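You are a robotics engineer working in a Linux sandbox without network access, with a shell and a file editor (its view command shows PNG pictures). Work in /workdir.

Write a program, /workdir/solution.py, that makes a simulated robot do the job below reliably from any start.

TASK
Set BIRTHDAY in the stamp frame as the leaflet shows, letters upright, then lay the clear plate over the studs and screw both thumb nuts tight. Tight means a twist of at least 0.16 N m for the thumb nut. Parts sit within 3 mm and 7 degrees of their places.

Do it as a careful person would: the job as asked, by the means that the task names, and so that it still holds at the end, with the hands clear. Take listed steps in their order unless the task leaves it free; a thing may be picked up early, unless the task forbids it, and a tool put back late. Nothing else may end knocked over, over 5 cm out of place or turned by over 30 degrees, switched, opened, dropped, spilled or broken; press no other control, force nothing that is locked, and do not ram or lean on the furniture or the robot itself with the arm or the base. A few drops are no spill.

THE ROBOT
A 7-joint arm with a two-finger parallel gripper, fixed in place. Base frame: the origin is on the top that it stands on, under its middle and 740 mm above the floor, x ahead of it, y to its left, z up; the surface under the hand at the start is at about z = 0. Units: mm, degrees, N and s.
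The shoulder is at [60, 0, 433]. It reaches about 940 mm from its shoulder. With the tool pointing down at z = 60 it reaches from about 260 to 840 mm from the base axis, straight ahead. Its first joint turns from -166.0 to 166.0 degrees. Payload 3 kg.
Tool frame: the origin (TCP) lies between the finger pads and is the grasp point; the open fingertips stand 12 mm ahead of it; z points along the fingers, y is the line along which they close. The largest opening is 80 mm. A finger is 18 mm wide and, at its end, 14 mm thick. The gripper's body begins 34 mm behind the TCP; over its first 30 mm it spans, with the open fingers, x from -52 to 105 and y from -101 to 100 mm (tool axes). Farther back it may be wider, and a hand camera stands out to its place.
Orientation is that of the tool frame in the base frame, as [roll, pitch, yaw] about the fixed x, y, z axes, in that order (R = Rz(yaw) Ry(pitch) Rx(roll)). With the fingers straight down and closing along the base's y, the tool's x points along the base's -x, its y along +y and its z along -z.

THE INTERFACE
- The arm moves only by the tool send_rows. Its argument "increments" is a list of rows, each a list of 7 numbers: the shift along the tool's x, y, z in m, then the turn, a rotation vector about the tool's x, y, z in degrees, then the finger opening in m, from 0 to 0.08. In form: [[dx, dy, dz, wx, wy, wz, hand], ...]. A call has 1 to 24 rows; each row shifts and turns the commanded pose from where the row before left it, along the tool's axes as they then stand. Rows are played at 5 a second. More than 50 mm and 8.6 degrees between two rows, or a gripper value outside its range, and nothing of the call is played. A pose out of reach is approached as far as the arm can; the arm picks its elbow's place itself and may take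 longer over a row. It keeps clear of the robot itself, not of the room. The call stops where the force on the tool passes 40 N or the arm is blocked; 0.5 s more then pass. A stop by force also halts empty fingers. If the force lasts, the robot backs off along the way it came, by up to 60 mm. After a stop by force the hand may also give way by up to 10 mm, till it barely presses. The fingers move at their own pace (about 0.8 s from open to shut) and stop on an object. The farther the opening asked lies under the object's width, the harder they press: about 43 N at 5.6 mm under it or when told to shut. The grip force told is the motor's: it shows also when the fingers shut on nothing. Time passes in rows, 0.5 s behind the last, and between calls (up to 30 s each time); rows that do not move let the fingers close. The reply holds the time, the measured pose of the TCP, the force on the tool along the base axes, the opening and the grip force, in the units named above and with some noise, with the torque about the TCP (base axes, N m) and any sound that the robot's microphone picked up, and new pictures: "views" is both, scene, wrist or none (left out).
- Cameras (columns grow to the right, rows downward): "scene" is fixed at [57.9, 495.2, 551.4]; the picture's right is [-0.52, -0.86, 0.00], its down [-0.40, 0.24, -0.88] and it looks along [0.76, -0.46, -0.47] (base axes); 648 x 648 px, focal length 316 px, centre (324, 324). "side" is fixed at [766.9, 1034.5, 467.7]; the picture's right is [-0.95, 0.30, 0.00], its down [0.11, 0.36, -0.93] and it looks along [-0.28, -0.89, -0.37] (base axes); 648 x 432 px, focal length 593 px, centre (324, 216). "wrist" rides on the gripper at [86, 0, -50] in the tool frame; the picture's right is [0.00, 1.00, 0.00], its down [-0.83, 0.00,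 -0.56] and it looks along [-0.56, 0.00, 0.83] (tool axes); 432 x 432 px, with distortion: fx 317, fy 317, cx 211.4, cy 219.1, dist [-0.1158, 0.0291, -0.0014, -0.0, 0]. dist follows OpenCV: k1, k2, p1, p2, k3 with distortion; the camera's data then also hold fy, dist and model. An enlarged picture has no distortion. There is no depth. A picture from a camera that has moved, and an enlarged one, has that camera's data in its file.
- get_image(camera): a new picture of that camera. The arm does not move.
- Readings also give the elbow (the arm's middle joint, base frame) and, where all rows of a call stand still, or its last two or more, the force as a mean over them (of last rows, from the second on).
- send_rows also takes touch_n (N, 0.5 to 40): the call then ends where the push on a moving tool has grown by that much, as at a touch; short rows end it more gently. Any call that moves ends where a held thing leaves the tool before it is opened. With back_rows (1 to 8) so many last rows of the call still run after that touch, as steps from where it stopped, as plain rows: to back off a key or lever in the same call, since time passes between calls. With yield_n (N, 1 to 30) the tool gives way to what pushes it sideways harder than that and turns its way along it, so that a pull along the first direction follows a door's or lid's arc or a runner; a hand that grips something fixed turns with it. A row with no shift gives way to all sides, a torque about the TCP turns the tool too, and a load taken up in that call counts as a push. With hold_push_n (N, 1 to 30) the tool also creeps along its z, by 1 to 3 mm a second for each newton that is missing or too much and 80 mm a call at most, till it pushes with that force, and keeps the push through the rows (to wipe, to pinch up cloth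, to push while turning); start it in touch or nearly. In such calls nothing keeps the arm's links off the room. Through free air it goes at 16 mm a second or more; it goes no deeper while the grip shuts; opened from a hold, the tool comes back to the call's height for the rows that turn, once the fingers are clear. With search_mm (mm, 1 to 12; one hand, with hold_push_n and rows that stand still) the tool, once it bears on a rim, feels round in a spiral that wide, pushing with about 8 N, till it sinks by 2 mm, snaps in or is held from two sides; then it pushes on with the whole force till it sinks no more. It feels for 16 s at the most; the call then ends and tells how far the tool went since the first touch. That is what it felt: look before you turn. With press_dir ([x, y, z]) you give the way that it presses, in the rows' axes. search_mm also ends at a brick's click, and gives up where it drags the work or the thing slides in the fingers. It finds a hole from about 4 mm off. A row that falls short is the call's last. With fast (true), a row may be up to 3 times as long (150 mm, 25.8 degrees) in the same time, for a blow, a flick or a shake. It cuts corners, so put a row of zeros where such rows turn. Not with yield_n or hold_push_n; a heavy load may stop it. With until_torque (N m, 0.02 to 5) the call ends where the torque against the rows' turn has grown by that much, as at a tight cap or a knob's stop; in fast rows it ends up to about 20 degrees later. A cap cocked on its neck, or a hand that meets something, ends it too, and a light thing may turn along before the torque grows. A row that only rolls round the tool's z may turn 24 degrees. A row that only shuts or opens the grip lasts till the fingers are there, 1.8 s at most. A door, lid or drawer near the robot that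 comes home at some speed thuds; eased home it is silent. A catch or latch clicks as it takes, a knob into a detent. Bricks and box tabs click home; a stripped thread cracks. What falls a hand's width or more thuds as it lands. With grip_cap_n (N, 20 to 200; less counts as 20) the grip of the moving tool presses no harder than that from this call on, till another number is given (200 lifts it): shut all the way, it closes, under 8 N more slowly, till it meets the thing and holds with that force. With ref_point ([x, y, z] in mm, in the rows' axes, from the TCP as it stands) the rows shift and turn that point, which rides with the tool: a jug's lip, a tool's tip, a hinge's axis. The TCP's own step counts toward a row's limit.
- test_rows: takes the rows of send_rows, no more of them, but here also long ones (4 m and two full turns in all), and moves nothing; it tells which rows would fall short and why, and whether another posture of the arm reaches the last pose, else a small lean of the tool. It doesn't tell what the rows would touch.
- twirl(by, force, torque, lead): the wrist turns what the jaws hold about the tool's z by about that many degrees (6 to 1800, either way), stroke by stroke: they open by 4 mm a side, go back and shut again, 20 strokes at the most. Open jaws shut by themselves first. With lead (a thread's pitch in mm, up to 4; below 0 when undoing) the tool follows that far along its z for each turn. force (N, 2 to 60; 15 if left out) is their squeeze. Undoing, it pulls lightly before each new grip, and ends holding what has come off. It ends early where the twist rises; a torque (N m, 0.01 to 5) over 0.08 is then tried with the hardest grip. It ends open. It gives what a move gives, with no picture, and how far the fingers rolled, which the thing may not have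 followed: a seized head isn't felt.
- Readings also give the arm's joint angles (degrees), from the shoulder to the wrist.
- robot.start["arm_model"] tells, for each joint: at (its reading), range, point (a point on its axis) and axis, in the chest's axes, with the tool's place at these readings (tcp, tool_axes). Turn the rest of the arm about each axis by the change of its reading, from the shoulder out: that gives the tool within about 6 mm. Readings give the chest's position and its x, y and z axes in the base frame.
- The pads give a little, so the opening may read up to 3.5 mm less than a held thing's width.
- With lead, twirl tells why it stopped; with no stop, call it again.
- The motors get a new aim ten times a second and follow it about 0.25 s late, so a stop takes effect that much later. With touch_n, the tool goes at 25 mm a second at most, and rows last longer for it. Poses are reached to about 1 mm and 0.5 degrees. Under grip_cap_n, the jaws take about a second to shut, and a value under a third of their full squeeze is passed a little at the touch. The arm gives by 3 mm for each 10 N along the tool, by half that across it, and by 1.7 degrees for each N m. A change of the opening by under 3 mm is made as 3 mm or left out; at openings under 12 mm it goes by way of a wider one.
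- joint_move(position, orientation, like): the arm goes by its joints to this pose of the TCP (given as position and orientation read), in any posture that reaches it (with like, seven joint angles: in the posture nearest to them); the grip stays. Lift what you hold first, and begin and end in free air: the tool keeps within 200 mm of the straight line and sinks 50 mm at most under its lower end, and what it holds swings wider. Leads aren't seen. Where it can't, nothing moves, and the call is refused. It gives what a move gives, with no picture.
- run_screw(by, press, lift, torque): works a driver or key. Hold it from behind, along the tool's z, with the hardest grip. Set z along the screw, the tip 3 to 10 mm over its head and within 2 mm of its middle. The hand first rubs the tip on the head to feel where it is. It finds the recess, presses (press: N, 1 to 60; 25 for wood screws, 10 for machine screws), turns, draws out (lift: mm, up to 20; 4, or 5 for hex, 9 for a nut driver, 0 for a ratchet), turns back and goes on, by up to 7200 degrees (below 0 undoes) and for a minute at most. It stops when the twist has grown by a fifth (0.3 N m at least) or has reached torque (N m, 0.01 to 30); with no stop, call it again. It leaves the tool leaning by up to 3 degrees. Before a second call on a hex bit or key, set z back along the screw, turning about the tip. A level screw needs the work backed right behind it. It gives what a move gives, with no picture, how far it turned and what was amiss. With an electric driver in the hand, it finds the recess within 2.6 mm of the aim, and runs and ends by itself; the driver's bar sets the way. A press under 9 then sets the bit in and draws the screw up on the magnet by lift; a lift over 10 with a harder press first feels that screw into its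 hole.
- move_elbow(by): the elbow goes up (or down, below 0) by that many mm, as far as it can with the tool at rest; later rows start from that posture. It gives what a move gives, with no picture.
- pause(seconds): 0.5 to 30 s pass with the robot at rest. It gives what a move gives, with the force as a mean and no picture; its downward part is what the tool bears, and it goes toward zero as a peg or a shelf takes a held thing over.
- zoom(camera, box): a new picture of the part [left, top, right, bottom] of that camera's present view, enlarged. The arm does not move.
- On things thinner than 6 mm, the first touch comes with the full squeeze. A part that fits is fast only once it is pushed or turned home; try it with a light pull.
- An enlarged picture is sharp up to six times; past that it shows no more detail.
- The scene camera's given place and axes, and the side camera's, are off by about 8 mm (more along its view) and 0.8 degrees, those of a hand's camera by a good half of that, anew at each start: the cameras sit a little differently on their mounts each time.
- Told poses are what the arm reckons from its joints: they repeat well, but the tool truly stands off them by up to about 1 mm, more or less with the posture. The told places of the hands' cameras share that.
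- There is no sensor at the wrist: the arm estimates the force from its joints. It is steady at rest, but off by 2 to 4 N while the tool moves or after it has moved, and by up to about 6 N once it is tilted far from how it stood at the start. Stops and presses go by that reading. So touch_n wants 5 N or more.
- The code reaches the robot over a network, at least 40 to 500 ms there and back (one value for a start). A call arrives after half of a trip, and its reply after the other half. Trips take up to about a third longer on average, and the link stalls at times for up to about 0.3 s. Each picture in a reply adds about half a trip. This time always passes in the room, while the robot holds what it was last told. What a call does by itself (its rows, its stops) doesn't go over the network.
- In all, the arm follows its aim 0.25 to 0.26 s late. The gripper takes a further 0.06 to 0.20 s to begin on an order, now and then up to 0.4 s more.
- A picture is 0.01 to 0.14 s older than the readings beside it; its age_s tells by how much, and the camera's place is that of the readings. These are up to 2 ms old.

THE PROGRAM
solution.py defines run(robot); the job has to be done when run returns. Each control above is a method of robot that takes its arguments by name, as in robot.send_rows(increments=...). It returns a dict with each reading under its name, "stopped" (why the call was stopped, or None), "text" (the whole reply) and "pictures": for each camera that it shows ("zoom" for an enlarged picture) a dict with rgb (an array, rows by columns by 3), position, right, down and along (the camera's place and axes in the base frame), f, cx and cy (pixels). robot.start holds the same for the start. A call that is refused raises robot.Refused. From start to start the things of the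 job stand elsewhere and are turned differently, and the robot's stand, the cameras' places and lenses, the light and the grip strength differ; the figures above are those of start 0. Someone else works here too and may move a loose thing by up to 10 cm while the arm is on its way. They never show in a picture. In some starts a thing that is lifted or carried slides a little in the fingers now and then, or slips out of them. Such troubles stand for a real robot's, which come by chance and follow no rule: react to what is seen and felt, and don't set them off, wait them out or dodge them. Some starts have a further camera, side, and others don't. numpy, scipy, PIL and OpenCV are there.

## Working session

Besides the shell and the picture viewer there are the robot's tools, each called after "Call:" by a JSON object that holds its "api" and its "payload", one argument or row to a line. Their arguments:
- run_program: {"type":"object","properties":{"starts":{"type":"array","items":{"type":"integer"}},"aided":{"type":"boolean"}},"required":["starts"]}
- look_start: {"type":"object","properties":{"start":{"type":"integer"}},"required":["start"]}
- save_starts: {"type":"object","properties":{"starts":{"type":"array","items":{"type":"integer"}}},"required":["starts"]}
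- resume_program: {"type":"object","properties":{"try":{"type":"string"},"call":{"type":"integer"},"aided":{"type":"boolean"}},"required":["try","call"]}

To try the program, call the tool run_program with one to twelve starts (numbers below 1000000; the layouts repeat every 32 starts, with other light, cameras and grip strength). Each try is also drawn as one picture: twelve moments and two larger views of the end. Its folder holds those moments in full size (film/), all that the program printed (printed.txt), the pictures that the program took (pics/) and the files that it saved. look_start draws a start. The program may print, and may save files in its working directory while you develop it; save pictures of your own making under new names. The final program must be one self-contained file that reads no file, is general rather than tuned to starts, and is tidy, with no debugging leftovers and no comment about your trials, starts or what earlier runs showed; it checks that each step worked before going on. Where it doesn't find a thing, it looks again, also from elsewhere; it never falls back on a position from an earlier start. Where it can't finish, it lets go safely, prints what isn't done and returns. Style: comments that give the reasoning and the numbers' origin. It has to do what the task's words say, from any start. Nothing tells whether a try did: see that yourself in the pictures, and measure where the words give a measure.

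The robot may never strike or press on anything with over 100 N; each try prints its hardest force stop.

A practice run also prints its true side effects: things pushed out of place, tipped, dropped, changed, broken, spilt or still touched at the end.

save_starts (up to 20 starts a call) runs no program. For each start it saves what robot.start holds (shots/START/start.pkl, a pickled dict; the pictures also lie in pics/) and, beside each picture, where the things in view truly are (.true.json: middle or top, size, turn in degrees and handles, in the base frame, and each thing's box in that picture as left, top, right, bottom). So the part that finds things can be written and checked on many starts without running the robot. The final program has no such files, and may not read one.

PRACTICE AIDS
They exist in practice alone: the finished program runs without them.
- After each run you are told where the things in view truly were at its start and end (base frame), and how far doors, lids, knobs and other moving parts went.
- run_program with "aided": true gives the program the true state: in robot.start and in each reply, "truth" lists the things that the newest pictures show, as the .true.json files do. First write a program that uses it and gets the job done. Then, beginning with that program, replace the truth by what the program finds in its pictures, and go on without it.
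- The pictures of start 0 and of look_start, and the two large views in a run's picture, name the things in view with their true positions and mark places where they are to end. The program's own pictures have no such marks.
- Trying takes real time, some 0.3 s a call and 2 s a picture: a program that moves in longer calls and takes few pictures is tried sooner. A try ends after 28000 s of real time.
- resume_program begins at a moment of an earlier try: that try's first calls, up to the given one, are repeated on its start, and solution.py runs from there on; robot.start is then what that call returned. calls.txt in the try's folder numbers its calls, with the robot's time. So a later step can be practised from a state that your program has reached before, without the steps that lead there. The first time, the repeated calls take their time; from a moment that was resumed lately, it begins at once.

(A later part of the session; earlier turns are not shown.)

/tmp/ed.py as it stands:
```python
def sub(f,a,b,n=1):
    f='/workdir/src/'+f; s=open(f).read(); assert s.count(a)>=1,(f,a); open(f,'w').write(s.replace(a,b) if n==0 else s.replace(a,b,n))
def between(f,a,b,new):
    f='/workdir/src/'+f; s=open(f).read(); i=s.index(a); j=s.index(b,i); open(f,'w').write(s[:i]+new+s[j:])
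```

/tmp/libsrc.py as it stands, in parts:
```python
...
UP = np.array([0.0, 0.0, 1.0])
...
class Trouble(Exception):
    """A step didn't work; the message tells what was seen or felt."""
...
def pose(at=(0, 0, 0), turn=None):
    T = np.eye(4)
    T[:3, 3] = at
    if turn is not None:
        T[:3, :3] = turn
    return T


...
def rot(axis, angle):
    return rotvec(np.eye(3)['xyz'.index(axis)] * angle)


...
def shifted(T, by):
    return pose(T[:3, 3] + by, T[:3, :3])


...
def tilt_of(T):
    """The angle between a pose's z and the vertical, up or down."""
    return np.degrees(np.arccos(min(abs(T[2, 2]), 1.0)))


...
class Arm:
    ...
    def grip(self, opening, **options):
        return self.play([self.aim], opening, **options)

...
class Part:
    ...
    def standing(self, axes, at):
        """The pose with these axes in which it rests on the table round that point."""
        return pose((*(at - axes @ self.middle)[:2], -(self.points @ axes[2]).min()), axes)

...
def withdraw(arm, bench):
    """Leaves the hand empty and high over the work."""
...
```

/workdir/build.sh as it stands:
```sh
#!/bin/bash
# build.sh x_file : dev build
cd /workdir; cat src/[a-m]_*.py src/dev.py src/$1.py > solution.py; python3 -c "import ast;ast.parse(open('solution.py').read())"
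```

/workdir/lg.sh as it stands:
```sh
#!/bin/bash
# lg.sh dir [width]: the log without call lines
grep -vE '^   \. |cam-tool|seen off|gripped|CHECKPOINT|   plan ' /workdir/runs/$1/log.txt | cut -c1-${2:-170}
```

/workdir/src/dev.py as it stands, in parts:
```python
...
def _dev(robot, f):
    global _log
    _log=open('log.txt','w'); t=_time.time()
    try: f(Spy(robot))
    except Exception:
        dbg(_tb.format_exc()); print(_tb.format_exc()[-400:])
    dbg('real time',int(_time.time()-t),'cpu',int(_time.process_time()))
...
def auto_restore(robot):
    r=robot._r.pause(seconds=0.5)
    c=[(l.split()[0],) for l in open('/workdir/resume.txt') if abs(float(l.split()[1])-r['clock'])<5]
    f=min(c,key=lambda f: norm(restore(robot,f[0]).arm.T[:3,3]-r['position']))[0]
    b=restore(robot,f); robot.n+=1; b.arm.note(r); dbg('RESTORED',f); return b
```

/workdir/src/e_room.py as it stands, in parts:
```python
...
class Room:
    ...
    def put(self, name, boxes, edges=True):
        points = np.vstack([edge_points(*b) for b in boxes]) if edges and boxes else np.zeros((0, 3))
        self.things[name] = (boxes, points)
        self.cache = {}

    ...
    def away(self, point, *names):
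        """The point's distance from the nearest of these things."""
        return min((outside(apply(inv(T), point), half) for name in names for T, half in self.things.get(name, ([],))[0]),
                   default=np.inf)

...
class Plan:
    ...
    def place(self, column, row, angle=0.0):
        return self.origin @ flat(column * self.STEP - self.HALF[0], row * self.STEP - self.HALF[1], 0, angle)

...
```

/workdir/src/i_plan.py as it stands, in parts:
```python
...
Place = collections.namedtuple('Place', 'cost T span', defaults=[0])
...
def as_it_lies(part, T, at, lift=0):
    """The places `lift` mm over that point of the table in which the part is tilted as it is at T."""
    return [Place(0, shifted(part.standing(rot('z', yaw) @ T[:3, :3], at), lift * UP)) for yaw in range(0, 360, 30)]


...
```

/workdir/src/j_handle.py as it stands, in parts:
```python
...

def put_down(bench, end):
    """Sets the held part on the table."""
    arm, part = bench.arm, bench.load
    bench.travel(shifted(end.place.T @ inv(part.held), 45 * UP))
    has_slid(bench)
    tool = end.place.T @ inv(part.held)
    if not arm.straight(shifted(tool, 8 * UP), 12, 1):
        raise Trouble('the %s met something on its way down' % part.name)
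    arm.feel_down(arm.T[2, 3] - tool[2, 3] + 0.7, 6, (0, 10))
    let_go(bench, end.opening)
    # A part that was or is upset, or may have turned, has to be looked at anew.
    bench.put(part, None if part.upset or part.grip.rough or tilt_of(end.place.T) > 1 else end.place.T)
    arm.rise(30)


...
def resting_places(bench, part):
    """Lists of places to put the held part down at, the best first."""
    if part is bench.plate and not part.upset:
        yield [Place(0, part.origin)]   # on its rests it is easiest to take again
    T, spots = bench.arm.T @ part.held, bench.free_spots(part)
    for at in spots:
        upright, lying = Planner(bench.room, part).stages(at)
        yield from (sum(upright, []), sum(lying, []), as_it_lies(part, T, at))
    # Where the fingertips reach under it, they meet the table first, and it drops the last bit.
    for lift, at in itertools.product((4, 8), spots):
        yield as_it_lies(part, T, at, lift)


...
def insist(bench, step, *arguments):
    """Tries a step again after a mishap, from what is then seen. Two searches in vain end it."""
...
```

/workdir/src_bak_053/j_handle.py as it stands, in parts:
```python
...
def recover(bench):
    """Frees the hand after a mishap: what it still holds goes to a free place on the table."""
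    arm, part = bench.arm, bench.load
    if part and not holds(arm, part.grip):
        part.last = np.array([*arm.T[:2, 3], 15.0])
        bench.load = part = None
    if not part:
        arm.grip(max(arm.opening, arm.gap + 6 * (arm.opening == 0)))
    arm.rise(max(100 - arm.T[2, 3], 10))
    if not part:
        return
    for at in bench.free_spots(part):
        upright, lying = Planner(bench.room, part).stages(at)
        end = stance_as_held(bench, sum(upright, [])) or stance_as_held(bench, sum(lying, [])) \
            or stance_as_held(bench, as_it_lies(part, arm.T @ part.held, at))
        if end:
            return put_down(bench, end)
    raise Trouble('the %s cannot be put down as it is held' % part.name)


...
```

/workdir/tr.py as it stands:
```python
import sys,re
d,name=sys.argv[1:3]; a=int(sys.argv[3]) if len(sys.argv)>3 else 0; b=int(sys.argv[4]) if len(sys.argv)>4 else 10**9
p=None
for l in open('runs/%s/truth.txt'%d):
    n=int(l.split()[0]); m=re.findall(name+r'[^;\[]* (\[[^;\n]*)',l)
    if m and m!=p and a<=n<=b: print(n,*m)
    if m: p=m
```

```bash
cd /workdir && export PYTHONPATH=/workdir:/tmp:$PYTHONPATH; grep -n "def away" -A8 src/e_room.py; cat mkres.sh; cat src/x_t.py src/x_stress.py; cat > /tmp/e.py <<'E'
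from ed import *
sub('i_plan.py','''    return [Place(0, shifted(part.standing(rot('z', yaw) @ T[:3, :3], at), lift * UP)) for yaw in range(0, 360, 30)]''','''    return [Place(lift / 8, shifted(part.standing(rot('z', yaw) @ T[:3, :3], at), lift * UP)) for yaw in range(0, 360, 30)]''')
sub('j_handle.py','''            put_down(bench, end)
            return bench.put(part, None)    # after a mishap it may not be as it was thought to be
''','''            return put_down(bench, end)
''')
sub('j_handle.py','''    # A part that was or is upset, or may have turned, has to be looked at anew.
    bench.put(part, None if part.upset or part.grip.rough or tilt_of(end.place.T) > 1 else end.place.T)''','''    # A part that was or is upset, or may have turned or dropped, has to be looked at anew.
    unsure = part.upset or part.grip.rough or end.place.cost or tilt_of(end.place.T) > 1
    bench.put(part, None if unsure else end.place.T)''')
sub('j_handle.py',"if part is bench.plate and not part.upset:","if part is bench.plate and not part.upset and bench.room.away(part.origin[:3, 3], 'board') < 15:")
E
python /tmp/e.py
```

```text
80:    def away(self, point, *names):
81-        """The point's distance from the nearest of these things."""
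82-        return min((outside(apply(inv(T), point), half) for name in names for T, half in self.things.get(name, ([],))[0]),
83-                   default=np.inf)
84-
85-    def clearance(self, T, gap, but=(), load=None):
86-        """The least distance from the hand, the wrist and the points of a load to any thing."""
87-        boxes = hand_boxes(round(gap))
88-        own = np.vstack([corners(*b) for b in boxes] + ([] if load is None else [load]))
#!/bin/bash
# list all checkpoints with their clock into resume.txt
cd /workdir/runs; for f in */ck*.pkl; do d=${f%/*}; n=${f##*ck}; n=${n%.pkl}; [ -f $d/calls.txt ] && t=$(awk -v n=$n '$1==n{print $2}' $d/calls.txt) && [ -n "$t" ] && echo $f $t; done > ../resume.txt

def _t(robot):
    arm=Arm(robot)
    b=bench_of0(robot)
    arm=b.arm; arm.note(robot.start); arm.aim=arm.T
    # shut fingertips on the bare table in front of the holder, then towards the holder
    A=pose(apply(at_height(b.home,0),(0,-80,12)),hand(yaw_of(b.home)+180))
    b.travel(shifted(A,25*UP),0); arm.feel_down(30,6,(22,99))
    try:
        ok=arm.play([at_height(shifted(A,s*b.home[:3,1]),arm.aim[2,3]) for s in range(4,60,4)],hold_push_n=6,touch_n=12)
        print(ok,arm.reply['text'][:900])
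    except robot.Refused as e: print('refused',e)
    arm.rise(60)
def bench_of0(robot):
    b=restore(robot,'036_start0/ck89.pkl'); robot.n=0; return b
def run(robot): _dev(robot,_t)

# dev only: lets parts fall on their way, as the real slips do
import random as _random
_run=run
_travel=Bench.travel
_drops=collections.Counter()
def _dropping(self,T,opening=None):
    arm=self.arm; part=self.load
    if part is not None and part is not self.frame and getattr(part,'fresh',False):
        part.fresh=False
        if _drops[part.name]<1 and (part is self.plate or sum(_drops.values())<4 and _random.random()<0.3):
            _drops[part.name]+=1
            route=self.room.route(arm.aim,T,arm.gap,part.outline(part.held))+[T]
            k=min(len(route),_random.choice([3,4,5,6,7,8,11,30]))
            arm.play(route[:k])
            n=min(len(route)-k,3)
            if n: arm.play(route[k:k+n],part.grip.width+12)
            else: arm.grip(part.grip.width+12)
            arm.grip(0)
            dbg('FORCED DROP',part.name,arm.T[:3,3],k,len(route))
            raise Trouble('forced drop')
    return _travel(self,T,opening)
Bench.travel=_dropping
_pick=pick
def pick(bench,part,move):
    _pick(bench,part,move); part.fresh=True
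def run(robot):
    _random.seed(int(robot.start['pictures']['wrist']['rgb'].sum()))
    _dev(robot,_run)
```

```bash
cd /workdir && export PYTHONPATH=/workdir:/tmp:$PYTHONPATH; cat > /tmp/e.py <<'E'
from ed import *
sub('j_handle.py',"bench.room.away(part.origin[:3, 3], 'board') < 15:","bench.room.away(part.origin[:3, 3] * (1, 1, 0), 'board') < 1:")
E
python /tmp/e.py; cat > src/x_t2.py <<'E'

_feel=feel_in; _n=[0]
def feel_in(bench,*a):
    _n[0]+=1
    if _n[0]==2: bench.plate.origin=pose((3000,0,0))
    if _n[0]<3: raise Trouble('forced')
    return _feel(bench,*a)
def _go(robot):
    b=auto_restore(robot)
    try: insist(b,lay_plate); print('plate laid')
    finally: withdraw(b.arm,b)
def run(robot): _dev(robot,_go)
E
./mkres.sh; grep 057 resume.txt > r.tmp; mv r.tmp resume.txt; ./build.sh x_t2; for s in 76 78 81 86; do grep "CHECKPOINT.*lay the" runs/057_start$s/log.txt; done
```

```text
CHECKPOINT 357 lay the plate
CHECKPOINT 284 lay the plate
CHECKPOINT 274 lay the plate
CHECKPOINT 310 lay the plate
```

Call:
{"api": "resume_program", "payload": {
  "try": "057_start76",
  "call": 357,
  "aided": true
}}

```text
start 76: the program ran to its end; ended at 829 s after 137 calls; force stops 2, the hardest at 40 N; side effects: none; picture: runs/058_start76/film.png
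truly, at the start (base frame, mm): teal letter peg middle [382.0, -387.0, 17.0], turned -108.0 degrees; red letter peg middle [427.0, -354.0, 17.0], turned -161.0 degrees; pink letter peg middle [257.0, -241.0, 17.0], turned -109.0 degrees; green letter peg middle [60.0, -664.0, 17.0], turned 113.0 degrees; purple letter peg middle [216.0, -306.0, 17.0], turned -145.0 degrees; yellow letter peg middle [262.0, -341.0, 17.0], turned 129.0 degrees; orange letter peg middle [107.0, -190.0, 17.0], turned 24.0 degrees; blue letter peg middle [71.0, -435.0, 17.0], turned 80.0 degrees; clear clamp plate middle [61.0, -540.0, 21.0], turned 135.0 degrees; thumb nut middle [-44.0, -399.0, 16.0], turned -4.0 degrees; thumb nut middle [19.0, -407.0, 7.0], turned -146.0 degrees; clamp board middle [22.0, -501.0, 9.0], turned 135.0 degrees; grey letter peg middle [198.0, -513.0, 23.0], turned 135.0 degrees; birthday stamp leaflet middle [-162.0, -536.0, 133.0], turned 134.0 degrees; letter rack middle [221.0, -490.0, 9.0], turned 135.0 degrees; stamp frame middle [12.0, -302.0, 34.0], turned 135.0 degrees
truly, at the end (base frame, mm): teal letter peg middle [6.0, -296.0, 25.0], turned 135.0 degrees; red letter peg middle [54.0, -344.0, 25.0], turned 135.0 degrees; pink letter peg middle [-30.0, -260.0, 25.0], turned 135.0 degrees; green letter peg middle [18.0, -308.0, 25.0], turned 135.0 degrees; purple letter peg middle [-18.0, -272.0, 25.0], turned 135.0 degrees; yellow letter peg middle [30.0, -320.0, 25.0], turned 134.0 degrees; orange letter peg middle [42.0, -332.0, 25.0], turned 135.0 degrees; blue letter peg middle [-6.0, -284.0, 25.0], turned 135.0 degrees; clear clamp plate middle [331.0, -322.0, 3.0], turned 135.0 degrees; thumb nut middle [-44.0, -399.0, 16.0], turned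 -4.0 degrees; thumb nut middle [19.0, -407.0, 7.0], turned -146.0 degrees; brown letter peg middle [273.0, -495.0, 23.0], turned 135.0 degrees; letter rack middle [221.0, -490.0, 9.0], turned 135.0 degrees; grey letter peg middle [198.0, -513.0, 23.0], turned 135.0 degrees; stamp frame middle [12.0, -302.0, 34.0], turned 135.0 degrees; clamp board middle [22.0, -501.0, 9.0], turned 135.0 degrees
 *arguments)
  File "solution.py", line 2563, in lay_plate
    end = carry(bench, fetch(bench, plate, goals), goals, 30)
                       ~~~~~^^^^^^^^^^^^^^^^^^^^^
  File "solution.py", line 2397, in fetch
    pick(bench, part, move)
    ~~~~^^^^^^^^^^^^^^^^^^^
  File "solution.py", line 2248, in pick
    raise Trouble('the %s has moved' % part.name)
<run_path>.Trouble: the plate has moved
```

```bash
cd /workdir && ./lg.sh 058_start76 170 | head -90;  grep -n "force on the tool passed\|40 N\|blocked" runs/058_start76/log.txt | cut -c1-260; python tr.py 058_start76 clear | awk 'NR%3==0' | tr '\n' '|'
```

```text
RESTORED 057_start76/ck357.pkl
MOVE plate final cost 1.8 width 30  tool in part [25.52  0.    2.98] lean 4 5 start 0.1 end 0.2 place 0.0 cpu 1
   plate as known [-0.17  0.41  0.  ] met 0.99
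   held plate across -0.06 y -0.12 ray -0.09 pivot 0.3 met 0.86 
   frame at 0 [0.05 0.1  0.  ] -0.14 met 0.91
TROUBLE forced 
   held plate across 0.08 y 0.01 ray 0.09 pivot 0.1 met 0.89 
MOVE plate final cost 1.8 width 30  tool in part [25.52  0.    2.98] lean 4 5 start 0.1 end 0.2 place 0.0 cpu 2
   plate as known [ 0.56 -0.08  0.  ] met 1.00
   held plate across 0.31 y -0.03 ray 0.21 pivot 0.3 met 0.88 
   frame at 0 [ 0.05 -0.09  0.  ] -0.17 met 0.91
TROUBLE forced 
   held plate across 0.34 y -0.01 ray 0.38 pivot 0.1 met 0.88 
   plate [ 321.41 -322.23    6.  ] yaw 135.0 tilt 0.0 green 0.74 met 0.88 3
found plate [ 321.41 -322.23    6.  ] 135.03831968541053 0.0
MOVE plate final cost 3.3 width 30  tool in part [45.  0.  7.] lean 0 0 start 0.5 end 0.0 place 0.0 cpu 8
   plate as known [-35.12  35.3    0.  ] met 0.86
TROUBLE the plate has moved 
MOVE plate final cost 3.3 width 30  tool in part [45.  0.  7.] lean 0 0 start 0.5 end 0.0 place 0.0 cpu 10
   plate as known [-31.54  31.07   0.  ] met 0.87
TROUBLE the plate has moved 
DRAG plate [ 254.76 -255.86   18.  ] [16.  0.  0.] 5
   plate [ 327.78 -322.14    6.  ] yaw 134.7 tilt 0.0 green 0.91 met 0.91 3
found plate [ 327.78 -322.14    6.  ] 134.67071025792163 0.0
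MOVE plate final cost 3.3 width 30  tool in part [45.  0.  7.] lean 0 0 start 0.5 end 0.0 place 0.0 cpu 17
   plate as known [-34.52  35.55   0.  ] met 0.84
TROUBLE the plate has moved 
MOVE plate final cost 3.3 width 30  tool in part [45.  0.  7.] lean 0 0 start 0.5 end 0.0 place 0.0 cpu 19
   plate as known [-30.64  30.73   0.  ] met 0.86
TROUBLE the plate has moved 
DRAG plate [ 262.62 -255.86   18.  ] [16.  0.  0.] 5
   plate [  55.54 -274.76   12.11] yaw 135.1 tilt 21.0 green 0.00 met 0.47 3
   plate [ 330.38 -320.91    6.  ] yaw 134.5 tilt 0.0 green 0.86 met 0.91 3
found plate [ 330.38 -320.91    6.  ] 134.4589179089548 8.537736462515939e-07
MOVE plate final cost 3.3 width 30  tool in part [45.  0.  7.] lean 0 0 start 0.5 end 0.0 place 0.0 cpu 30
   plate as known [-34.46  35.23   0.  ] met 0.88
TROUBLE the plate has moved 
MOVE plate final cost 3.3 width 30  tool in part [45.  0.  7.] lean 0 0 start 0.5 end 0.0 place 0.0 cpu 32
   plate as known [-30.61  30.98   0.  ] met 0.84
TROUBLE the plate has moved 
Traceback (most recent call last):
  File "solution.py", line 2905, in _dev
    try: f(Spy(robot))
         ~^^^^^^^^^^^^
  File "solution.py", line 2940, in _go
    try: insist(b,lay_plate); print('plate laid')
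         ~~~~~~^^^^^^^^^^^^^
  File "solution.py", line 2446, in insist
    raise troubles[-1]
  File "solution.py", line 2442, in insist
    return step(bench, *arguments)
  File "solution.py", line 2563, in lay_plate
    end = carry(bench, fetch(bench, plate, goals), goals, 30)
                       ~~~~~^^^^^^^^^^^^^^^^^^^^^
  File "solution.py", line 2397, in fetch
    pick(bench, part, move)
    ~~~~^^^^^^^^^^^^^^^^^^^
  File "solution.py", line 2248, in pick
    raise Trouble('the %s has moved' % part.name)
<run_path>.Trouble: the plate has moved

real time 280 cpu 32
96:   . 426 send_ 4 {'hold_push_n': 6, 'touch_n': 18} t692.0 p[262.9, -255.2, 17.9] o[180.0, 0.0, 45.2] F[-1.2, -3.8, 1.7] Mz-0.12 g0.0/0.1 q[-56, 41, 9, 154, 20, -17, 64] stopped in row 4: the force on the tool passed its limit at 40 N (the readings are from 
97:   . 427 send_ 3  t693.3 p[262.7, -254.7, 58.4] o[180.0, 0.0, 45.2] F[-0.3, -0.8, -1.6] Mz-0.23 g0.0/0.1 q[-55, 32, 8, 159, 22, -12, 64]  ['stops so far: 1, the hardest at 40 N']
98:   . 428 send_ 16  t697.2 p[255.8, -246.3, 225.4] o[179.9, -10.1, 128.7] F[0.7, -0.6, -2.7] Mz-0.23 g0.0/0.1 q[-45, -9, -6, 164, -1, 35, 1]  ['stops so far: 1, the hardest at 40 N']
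99:   . 429 pause 0 {'seconds': 0.5} t698.3 p[255.8, -246.3, 225.2] o[179.9, -10.2, 128.6] F[0.7, -0.6, -2.6] Mz-0.24 g0.0/0.1 q[-45, -9, -6, 164, -1, 35, 1]  ['stops so far: 1, the hardest at 40 N']
101:   . 431 send_ 4  t700.6 p[238.9, -254.4, 231.8] o[-179.9, -19.8, 125.3] F[1.3, -1.1, -2.0] Mz-0.22 g0.0/0.1 q[-47, -6, -7, 158, -1, 47, 1]  ['stops so far: 1, the hardest at 40 N']
102:   . 432 pause 0 {'seconds': 0.5} t701.8 p[239.0, -254.3, 231.8] o[-179.9, -19.8, 125.3] F[1.3, -1.1, -2.0] Mz-0.22 g0.0/0.0 q[-47, -6, -7, 158, -1, 47, 1]  ['stops so far: 1, the hardest at 40 N']
104:   . 434 send_ 17  t706.2 p[206.5, -286.7, 225.2] o[169.9, 0.0, -144.9] F[0.8, -0.8, -1.0] Mz-0.04 g0.0/0.0 q[-43, -9, -20, 163, -8, 35, -91]  ['stops so far: 1, the hardest at 40 N']
105:   . 435 pause 0 {'seconds': 0.5} t707.4 p[206.5, -286.8, 225.2] o[169.9, -0.1, -145.0] F[0.7, -0.8, -1.1] Mz-0.03 g0.0/0.1 q[-43, -9, -20, 163, -8, 35, -91]  ['stops so far: 1, the hardest at 40 N']
107:   . 437 send_ 15  t711.4 p[246.7, -258.7, 225.0] o[-178.6, -9.6, 117.2] F[-1.3, -2.7, -1.3] Mz-0.09 g0.0/0.0 q[-47, -9, -7, 164, -2, 34, 9]  ['stops so far: 1, the hardest at 40 N']
108:   . 438 send_ 14  t714.8 p[281.0, -234.8, 224.9] o[-170.1, 0.2, 35.3] F[-0.3, -2.7, -0.3] Mz-0.13 g0.0/0.1 q[-54, -8, 8, 163, 4, 34, 94]  ['stops so far: 1, the hardest at 40 N']
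109:   . 439 pause 0 {'seconds': 0.5} t716.0 p[280.9, -234.8, 224.9] o[-170.1, 0.2, 35.4] F[-0.4, -2.7, -0.3] Mz-0.14 g0.0/0.0 q[-54, -8, 8, 163, 4, 34, 94]  ['stops so far: 1, the hardest at 40 N']
114:   . 441 send_ 18  t724.9 p[358.8, -353.7, 158.4] o[-179.9, -0.1, 134.7] F[0.1, -1.8, -0.4] Mz-0.09 g42.2/0.1 q[-62, 19, 10, 143, -11, 18, 3]  ['stops so far: 1, the hardest at 40 N']
115:   . 442 pause 0 {'seconds': 0.5} t726.0 p[358.8, -353.7, 158.3] o[-179.9, 0.0, 134.6] F[0.1, -1.8, -0.4] Mz-0.1 g42.2/0.0 q[-62, 19, 10, 143, -11, 18, 3]  ['stops so far: 1, the hardest at 40 N']
120:   . 444 send_ 1  t727.3 p[358.8, -353.7, 158.3] o[-179.9, 0.0, 134.6] F[0.0, -1.8, -0.3] Mz-0.09 g42.2/0.1 q[-62, 19, 10, 143, -11, 18, 3]  ['stops so far: 1, the hardest at 40 N']
121:   . 445 send_ 1  t728.2 p[359.0, -353.8, 168.1] o[-179.9, 0.0, 134.6] F[-0.3, -3.9, -2.4] Mz-0.14 g42.2/0.1 q[-62, 17, 11, 143, -10, 19, 3]  ['stops so far: 1, the hardest at 40 N']
123:   . 446 send_ 3  t731.5 p[324.9, -318.8, 158.2] o[-179.9, 0.0, 134.7] F[1.1, -3.7, 0.2] Mz-0.04 g42.2/0.0 q[-62, 14, 10, 152, -10, 13, 3]  ['stops so far: 1, the hardest at 40 N']
124:   . 447 pause 0 {'seconds': 0.5} t732.6 p[325.0, -318.9, 158.2] o[-179.9, 0.0, 134.6] F[1.2, -3.7, 0.3] Mz-0.04 g42.2/0.1 q[-62, 14, 10, 152, -10, 13, 3]  ['stops so far: 1, the hardest at 40 N']
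129:   . 449 send_ 1  t733.9 p[325.0, -318.9, 158.2] o[-179.9, 0.0, 134.6] F[1.1, -3.7, 0.3] Mz-0.05 g42.2/0.0 q[-62, 14, 10, 152, -10, 13, 3]  ['stops so far: 1, the hardest at 40 N']
130:   . 450 send_ 1  t734.8 p[324.8, -318.6, 168.0] o[-179.9, 0.0, 134.6] F[0.3, -1.4, 0.2] Mz-0.07 g42.2/0.0 q[-63, 12, 11, 152, -9, 15, 2]  ['stops so far: 1, the hardest at 40 N']
132:   . 451 send_ 16  t740.3 p[262.4, -256.0, 43.1] o[-179.9, 0.1, 44.8] F[-0.2, -1.5, -1.2] Mz-0.02 g0.0/1.1 q[-55, 35, 8, 157, 20, -14, 66]  ['stops so far: 1, the hardest at 40 N']
133:   . 452 send_ 16 {'touch_n': 6} t743.1 p[262.4, -256.0, 18.1] o[-179.9, 0.1, 44.8] F[-0.1, -1.7, 0.9] Mz-0.06 g0.0/1.3 q[-56, 41, 8, 154, 19, -17, 66] stopped in row 11: the force on the tool changed by as much as was asked; the commanded pose now lies on
134:   . 453 send_ 4 {'hold_push_n': 6, 'touch_n': 18} t744.5 p[270.2, -254.5, 17.8] o[-179.8, 0.0, 44.8] F[-0.3, -1.8, 0.3] Mz-0.09 g0.0/0.1 q[-55, 41, 8, 154, 20, -16, 66] stopped in row 4: the force on the tool passed its limit at 40 N (the readings are fro
135:   . 454 send_ 3  t745.8 p[270.1, -255.1, 57.6] o[-179.8, 0.0, 44.8] F[-0.6, -1.0, -1.1] Mz-0.18 g0.0/0.2 q[-53, 32, 7, 158, 21, -11, 66]  ['stops so far: 2, the hardest at 40 N']
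136:   . 455 send_ 17  t749.9 p[262.4, -246.4, 226.1] o[-179.8, -9.7, 129.5] F[-2.6, 1.0, -3.1] Mz-0.22 g0.0/0.1 q[-45, -9, -5, 164, -2, 34, 1]  ['stops so far: 2, the hardest at 40 N']
137:   . 456 pause 0 {'seconds': 0.5} t751.0 p[262.4, -246.4, 225.9] o[-179.8, -9.7, 129.4] F[-2.7, 1.0, -3.1] Mz-0.23 g0.0/0.0 q[-45, -9, -5, 164, -2, 34, 1]  ['stops so far: 2, the hardest at 40 N']
139:   . 458 send_ 12  t754.9 p[7.5, -329.9, 258.4] o[179.7, -19.8, 81.0] F[0.3, -3.3, -1.7] Mz-0.14 g0.0/0.1 q[-73, -8, -26, 153, -4, 53, 3]  ['stops so far: 2, the hardest at 40 N']
140:   . 459 pause 0 {'seconds': 0.5} t756.1 p[7.7, -329.8, 258.4] o[179.7, -19.8, 81.1] F[0.2, -3.4, -1.6] Mz-0.14 g0.0/0.0 q[-73, -8, -26, 154, -4, 53, 3]  ['stops so far: 2, the hardest at 40 N']
142:   . 461 send_ 17  t760.5 p[-38.4, -330.6, 251.8] o[170.0, -0.1, 171.0] F[2.3, -1.8, -1.4] Mz-0.04 g0.0/0.1 q[-67, -12, -40, 158, -14, 41, -86]  ['stops so far: 2, the hardest at 40 N']
143:   . 462 move_ 0 {'by': 80} t761.4 p[-38.4, -330.6, 251.8] o[170.0, -0.1, 170.9] F[2.3, -1.9, -1.5] Mz-0.04 g0.0/0.1 q[-67, -12, -40, 158, -14, 41, -86]  ['out of reach, approached as far as the arm can: row 1', 'stops so far: 2, the hardest at 40 N']
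144:   . 463 pause 0 {'seconds': 0.5} t762.6 p[-38.4, -330.6, 251.8] o[170.0, -0.1, 170.9] F[2.2, -1.9, -1.5] Mz-0.04 g0.0/0.0 q[-67, -12, -40, 158, -14, 41, -86]  ['stops so far: 2, the hardest at 40 N']
146:   . 465 send_ 15  t766.6 p[10.5, -338.4, 251.7] o[-178.6, -9.8, 73.0] F[-0.1, -1.6, -0.2] Mz-0.01 g0.0/0.0 q[-77, -11, -22, 159, -6, 40, 13]  ['stops so far: 2, the hardest at 40 N']
147:   . 466 send_ 14  t770.1 p[51.3, -345.4, 251.9] o[-170.2, 0.1, -8.9] F[-0.7, -2.1, -0.9] Mz-0.1 g0.0/0.1 q[-81, -10, -11, 159, -1, 40, 97]  ['stops so far: 2, the hardest at 40 N']
148:   . 467 pause 0 {'seconds': 0.5} t771.3 p[51.3, -345.4, 251.8] o[-170.2, 0.1, -8.8] F[-0.7, -2.1, -0.9] Mz-0.09 g0.0/0.1 q[-81, -10, -11, 159, -1, 40, 97]  ['stops so far: 2, the hardest at 40 N']
151:   . 469 send_ 19  t778.7 p[159.8, -329.7, 233.3] o[179.3, -9.7, 112.8] F[-1.9, -0.8, -0.6] Mz-0.08 g0.0/0.2 q[-59, -7, -14, 159, -3, 36, -3]  ['stops so far: 2, the hardest at 40 N']
152:   . 470 send_ 18  t783.0 p[255.2, -315.7, 217.4] o[170.0, 0.0, -140.6] F[-0.4, -3.3, 0.4] Mz-0.16 g0.0/0.1 q[-45, 0, -12, 154, -2, 35, -95]  ['stops so far: 2, the hardest at 40 N']
153:   . 471 pause 0 {'seconds': 0.5} t784.2 p[255.1, -315.7, 217.4] o[170.0, 0.0, -140.7] F[-0.3, -3.3, 0.4] Mz-0.16 g0.0/0.0 q[-45, 0, -12, 154, -2, 35, -95]  ['stops so far: 2, the hardest at 40 N']
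155:   . 473 send_ 4  t786.5 p[322.6, -387.8, 228.9] o[179.9, -0.2, -140.3] F[1.5, -1.2, 0.4] Mz0.04 g0.0/0.1 q[-49, 8, -5, 143, 1, 28, -96]  ['stops so far: 2, the hardest at 40 N']
156:   . 474 pause 0 {'seconds': 0.5} t787.6 p[322.8, -387.8, 228.9] o[179.9, -0.2, -140.3] F[1.7, -1.1, 0.4] Mz0.01 g0.0/0.1 q[-49, 8, -5, 143, 1, 28, -96]  ['stops so far: 2, the hardest at 40 N']
158:   . 476 send_ 14  t791.4 p[359.7, -357.7, 228.6] o[179.8, 0.2, 125.3] F[-1.2, -2.8, -0.7] Mz-0.13 g0.0/0.1 q[-36, 7, -13, 144, 4, 28, 1]  ['stops so far: 2, the hardest at 40 N']
159:   . 477 send_ 14  t794.9 p[392.8, -329.9, 228.8] o[179.7, -0.2, 39.7] F[-1.4, -2.2, 0.1] Mz-0.08 g0.0/0.1 q[-23, 8, -20, 143, 6, 28, 90]  ['stops so far: 2, the hardest at 40 N']
160:   . 478 pause 0 {'seconds': 0.5} t796.1 p[392.8, -329.8, 228.9] o[179.7, -0.2, 39.8] F[-1.4, -2.4, 0.2] Mz-0.1 g0.0/0.1 q[-23, 8, -20, 143, 6, 28, 90]  ['stops so far: 2, the hardest at 40 N']
162:   . 480 send_ 21  t801.3 p[386.1, -366.6, 228.6] o[180.0, 0.1, 177.5] F[2.1, -2.1, -0.7] Mz-0.08 g0.0/0.1 q[-40, 10, -7, 139, 3, 29, -48]  ['stops so far: 2, the hardest at 40 N']
163:   . 481 send_ 20  t806.0 p[380.5, -398.7, 228.9] o[179.8, -0.2, -60.4] F[0.0, -3.5, -0.5] Mz-0.11 g0.0/0.0 q[-60, 13, 9, 135, -4, 31, -167]  ['stops so far: 2, the hardest at 40 N']
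164:   . 482 pause 0 {'seconds': 0.5} t807.1 p[380.5, -398.6, 228.9] o[179.8, -0.2, -60.4] F[0.1, -3.5, -0.5] Mz-0.11 g0.0/0.1 q[-60, 13, 9, 135, -4, 31, -167]  ['stops so far: 2, the hardest at 40 N']
169:   . 484 send_ 13  t815.3 p[370.3, -374.8, 192.4] o[-179.8, 0.2, -147.1] F[1.2, -3.5, -0.8] Mz-0.07 g41.6/0.1 q[-46, 15, -3, 140, 2, 24, -85]  ['stops so far: 2, the hardest at 40 N']
170:   . 485 send_ 13  t818.6 p[361.8, -353.8, 157.9] o[179.9, 0.1, 134.3] F[0.1, -2.0, 1.0] Mz0.11 g41.6/0.1 q[-30, 19, -15, 142, 17, 18, -16]  ['stops so far: 2, the hardest at 40 N']
171:   . 486 pause 0 {'seconds': 0.5} t819.8 p[361.8, -353.8, 157.9] o[179.9, 0.1, 134.4] F[0.1, -2.0, 1.1] Mz0.11 g41.6/0.0 q[-30, 19, -15, 142, 17, 18, -16]  ['stops so far: 2, the hardest at 40 N']
176:   . 488 send_ 1  t821.1 p[361.8, -353.8, 157.9] o[179.9, 0.1, 134.4] F[0.0, -2.0, 1.0] Mz0.1 g41.6/0.1 q[-30, 19, -15, 142, 17, 18, -16]  ['stops so far: 2, the hardest at 40 N']
177:   . 489 send_ 1  t822.0 p[361.8, -353.5, 168.6] o[179.9, 0.2, 134.4] F[0.4, -2.7, -2.7] Mz-0.19 g41.6/0.0 q[-30, 18, -17, 143, 15, 19, -15]  ['stops so far: 2, the hardest at 40 N']
179:   . 490 send_ 3  t825.2 p[327.3, -318.8, 158.3] o[179.9, 0.2, 134.4] F[1.9, -2.6, 0.4] Mz-0.08 g41.6/0.2 q[-30, 15, -15, 151, 17, 14, -17]  ['stops so far: 2, the hardest at 40 N']
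180:   . 491 pause 0 {'seconds': 0.5} t826.4 p[327.3, -318.8, 158.2] o[179.9, 0.2, 134.4] F[1.9, -2.6, 0.4] Mz-0.08 g41.6/0.0 q[-30, 15, -15, 151, 17, 14, -17]  ['stops so far: 2, the hardest at 40 N']
185:   . 493 send_ 1  t827.7 p[327.3, -318.8, 158.2] o[179.9, 0.2, 134.4] F[1.9, -2.7, 0.4] Mz-0.09 g41.6/0.1 q[-30, 15, -15, 151, 17, 14, -17]  ['stops so far: 2, the hardest at 40 N']
186:   . 494 send_ 2  t828.8 p[326.7, -318.2, 200.7] o[179.9, 0.2, 134.4] F[-0.2, -2.7, -1.4] Mz-0.1 g41.6/0.0 q[-26, 6, -22, 153, 7, 20, -9]  ['stops so far: 2, the hardest at 40 N']
366 [61.0, -540.0, 36.0] 135.0 0|371 [12.0, -303.0, 94.0] 135.0 0|376 [61.0, -539.0, 21.0] 135.0 0|393 [12.0, -302.0, 94.0] 135.0 0|398 [322.0, -323.0, 6.0] 136.0 0|426 [328.0, -322.0, 3.0] 135.0 0|
```

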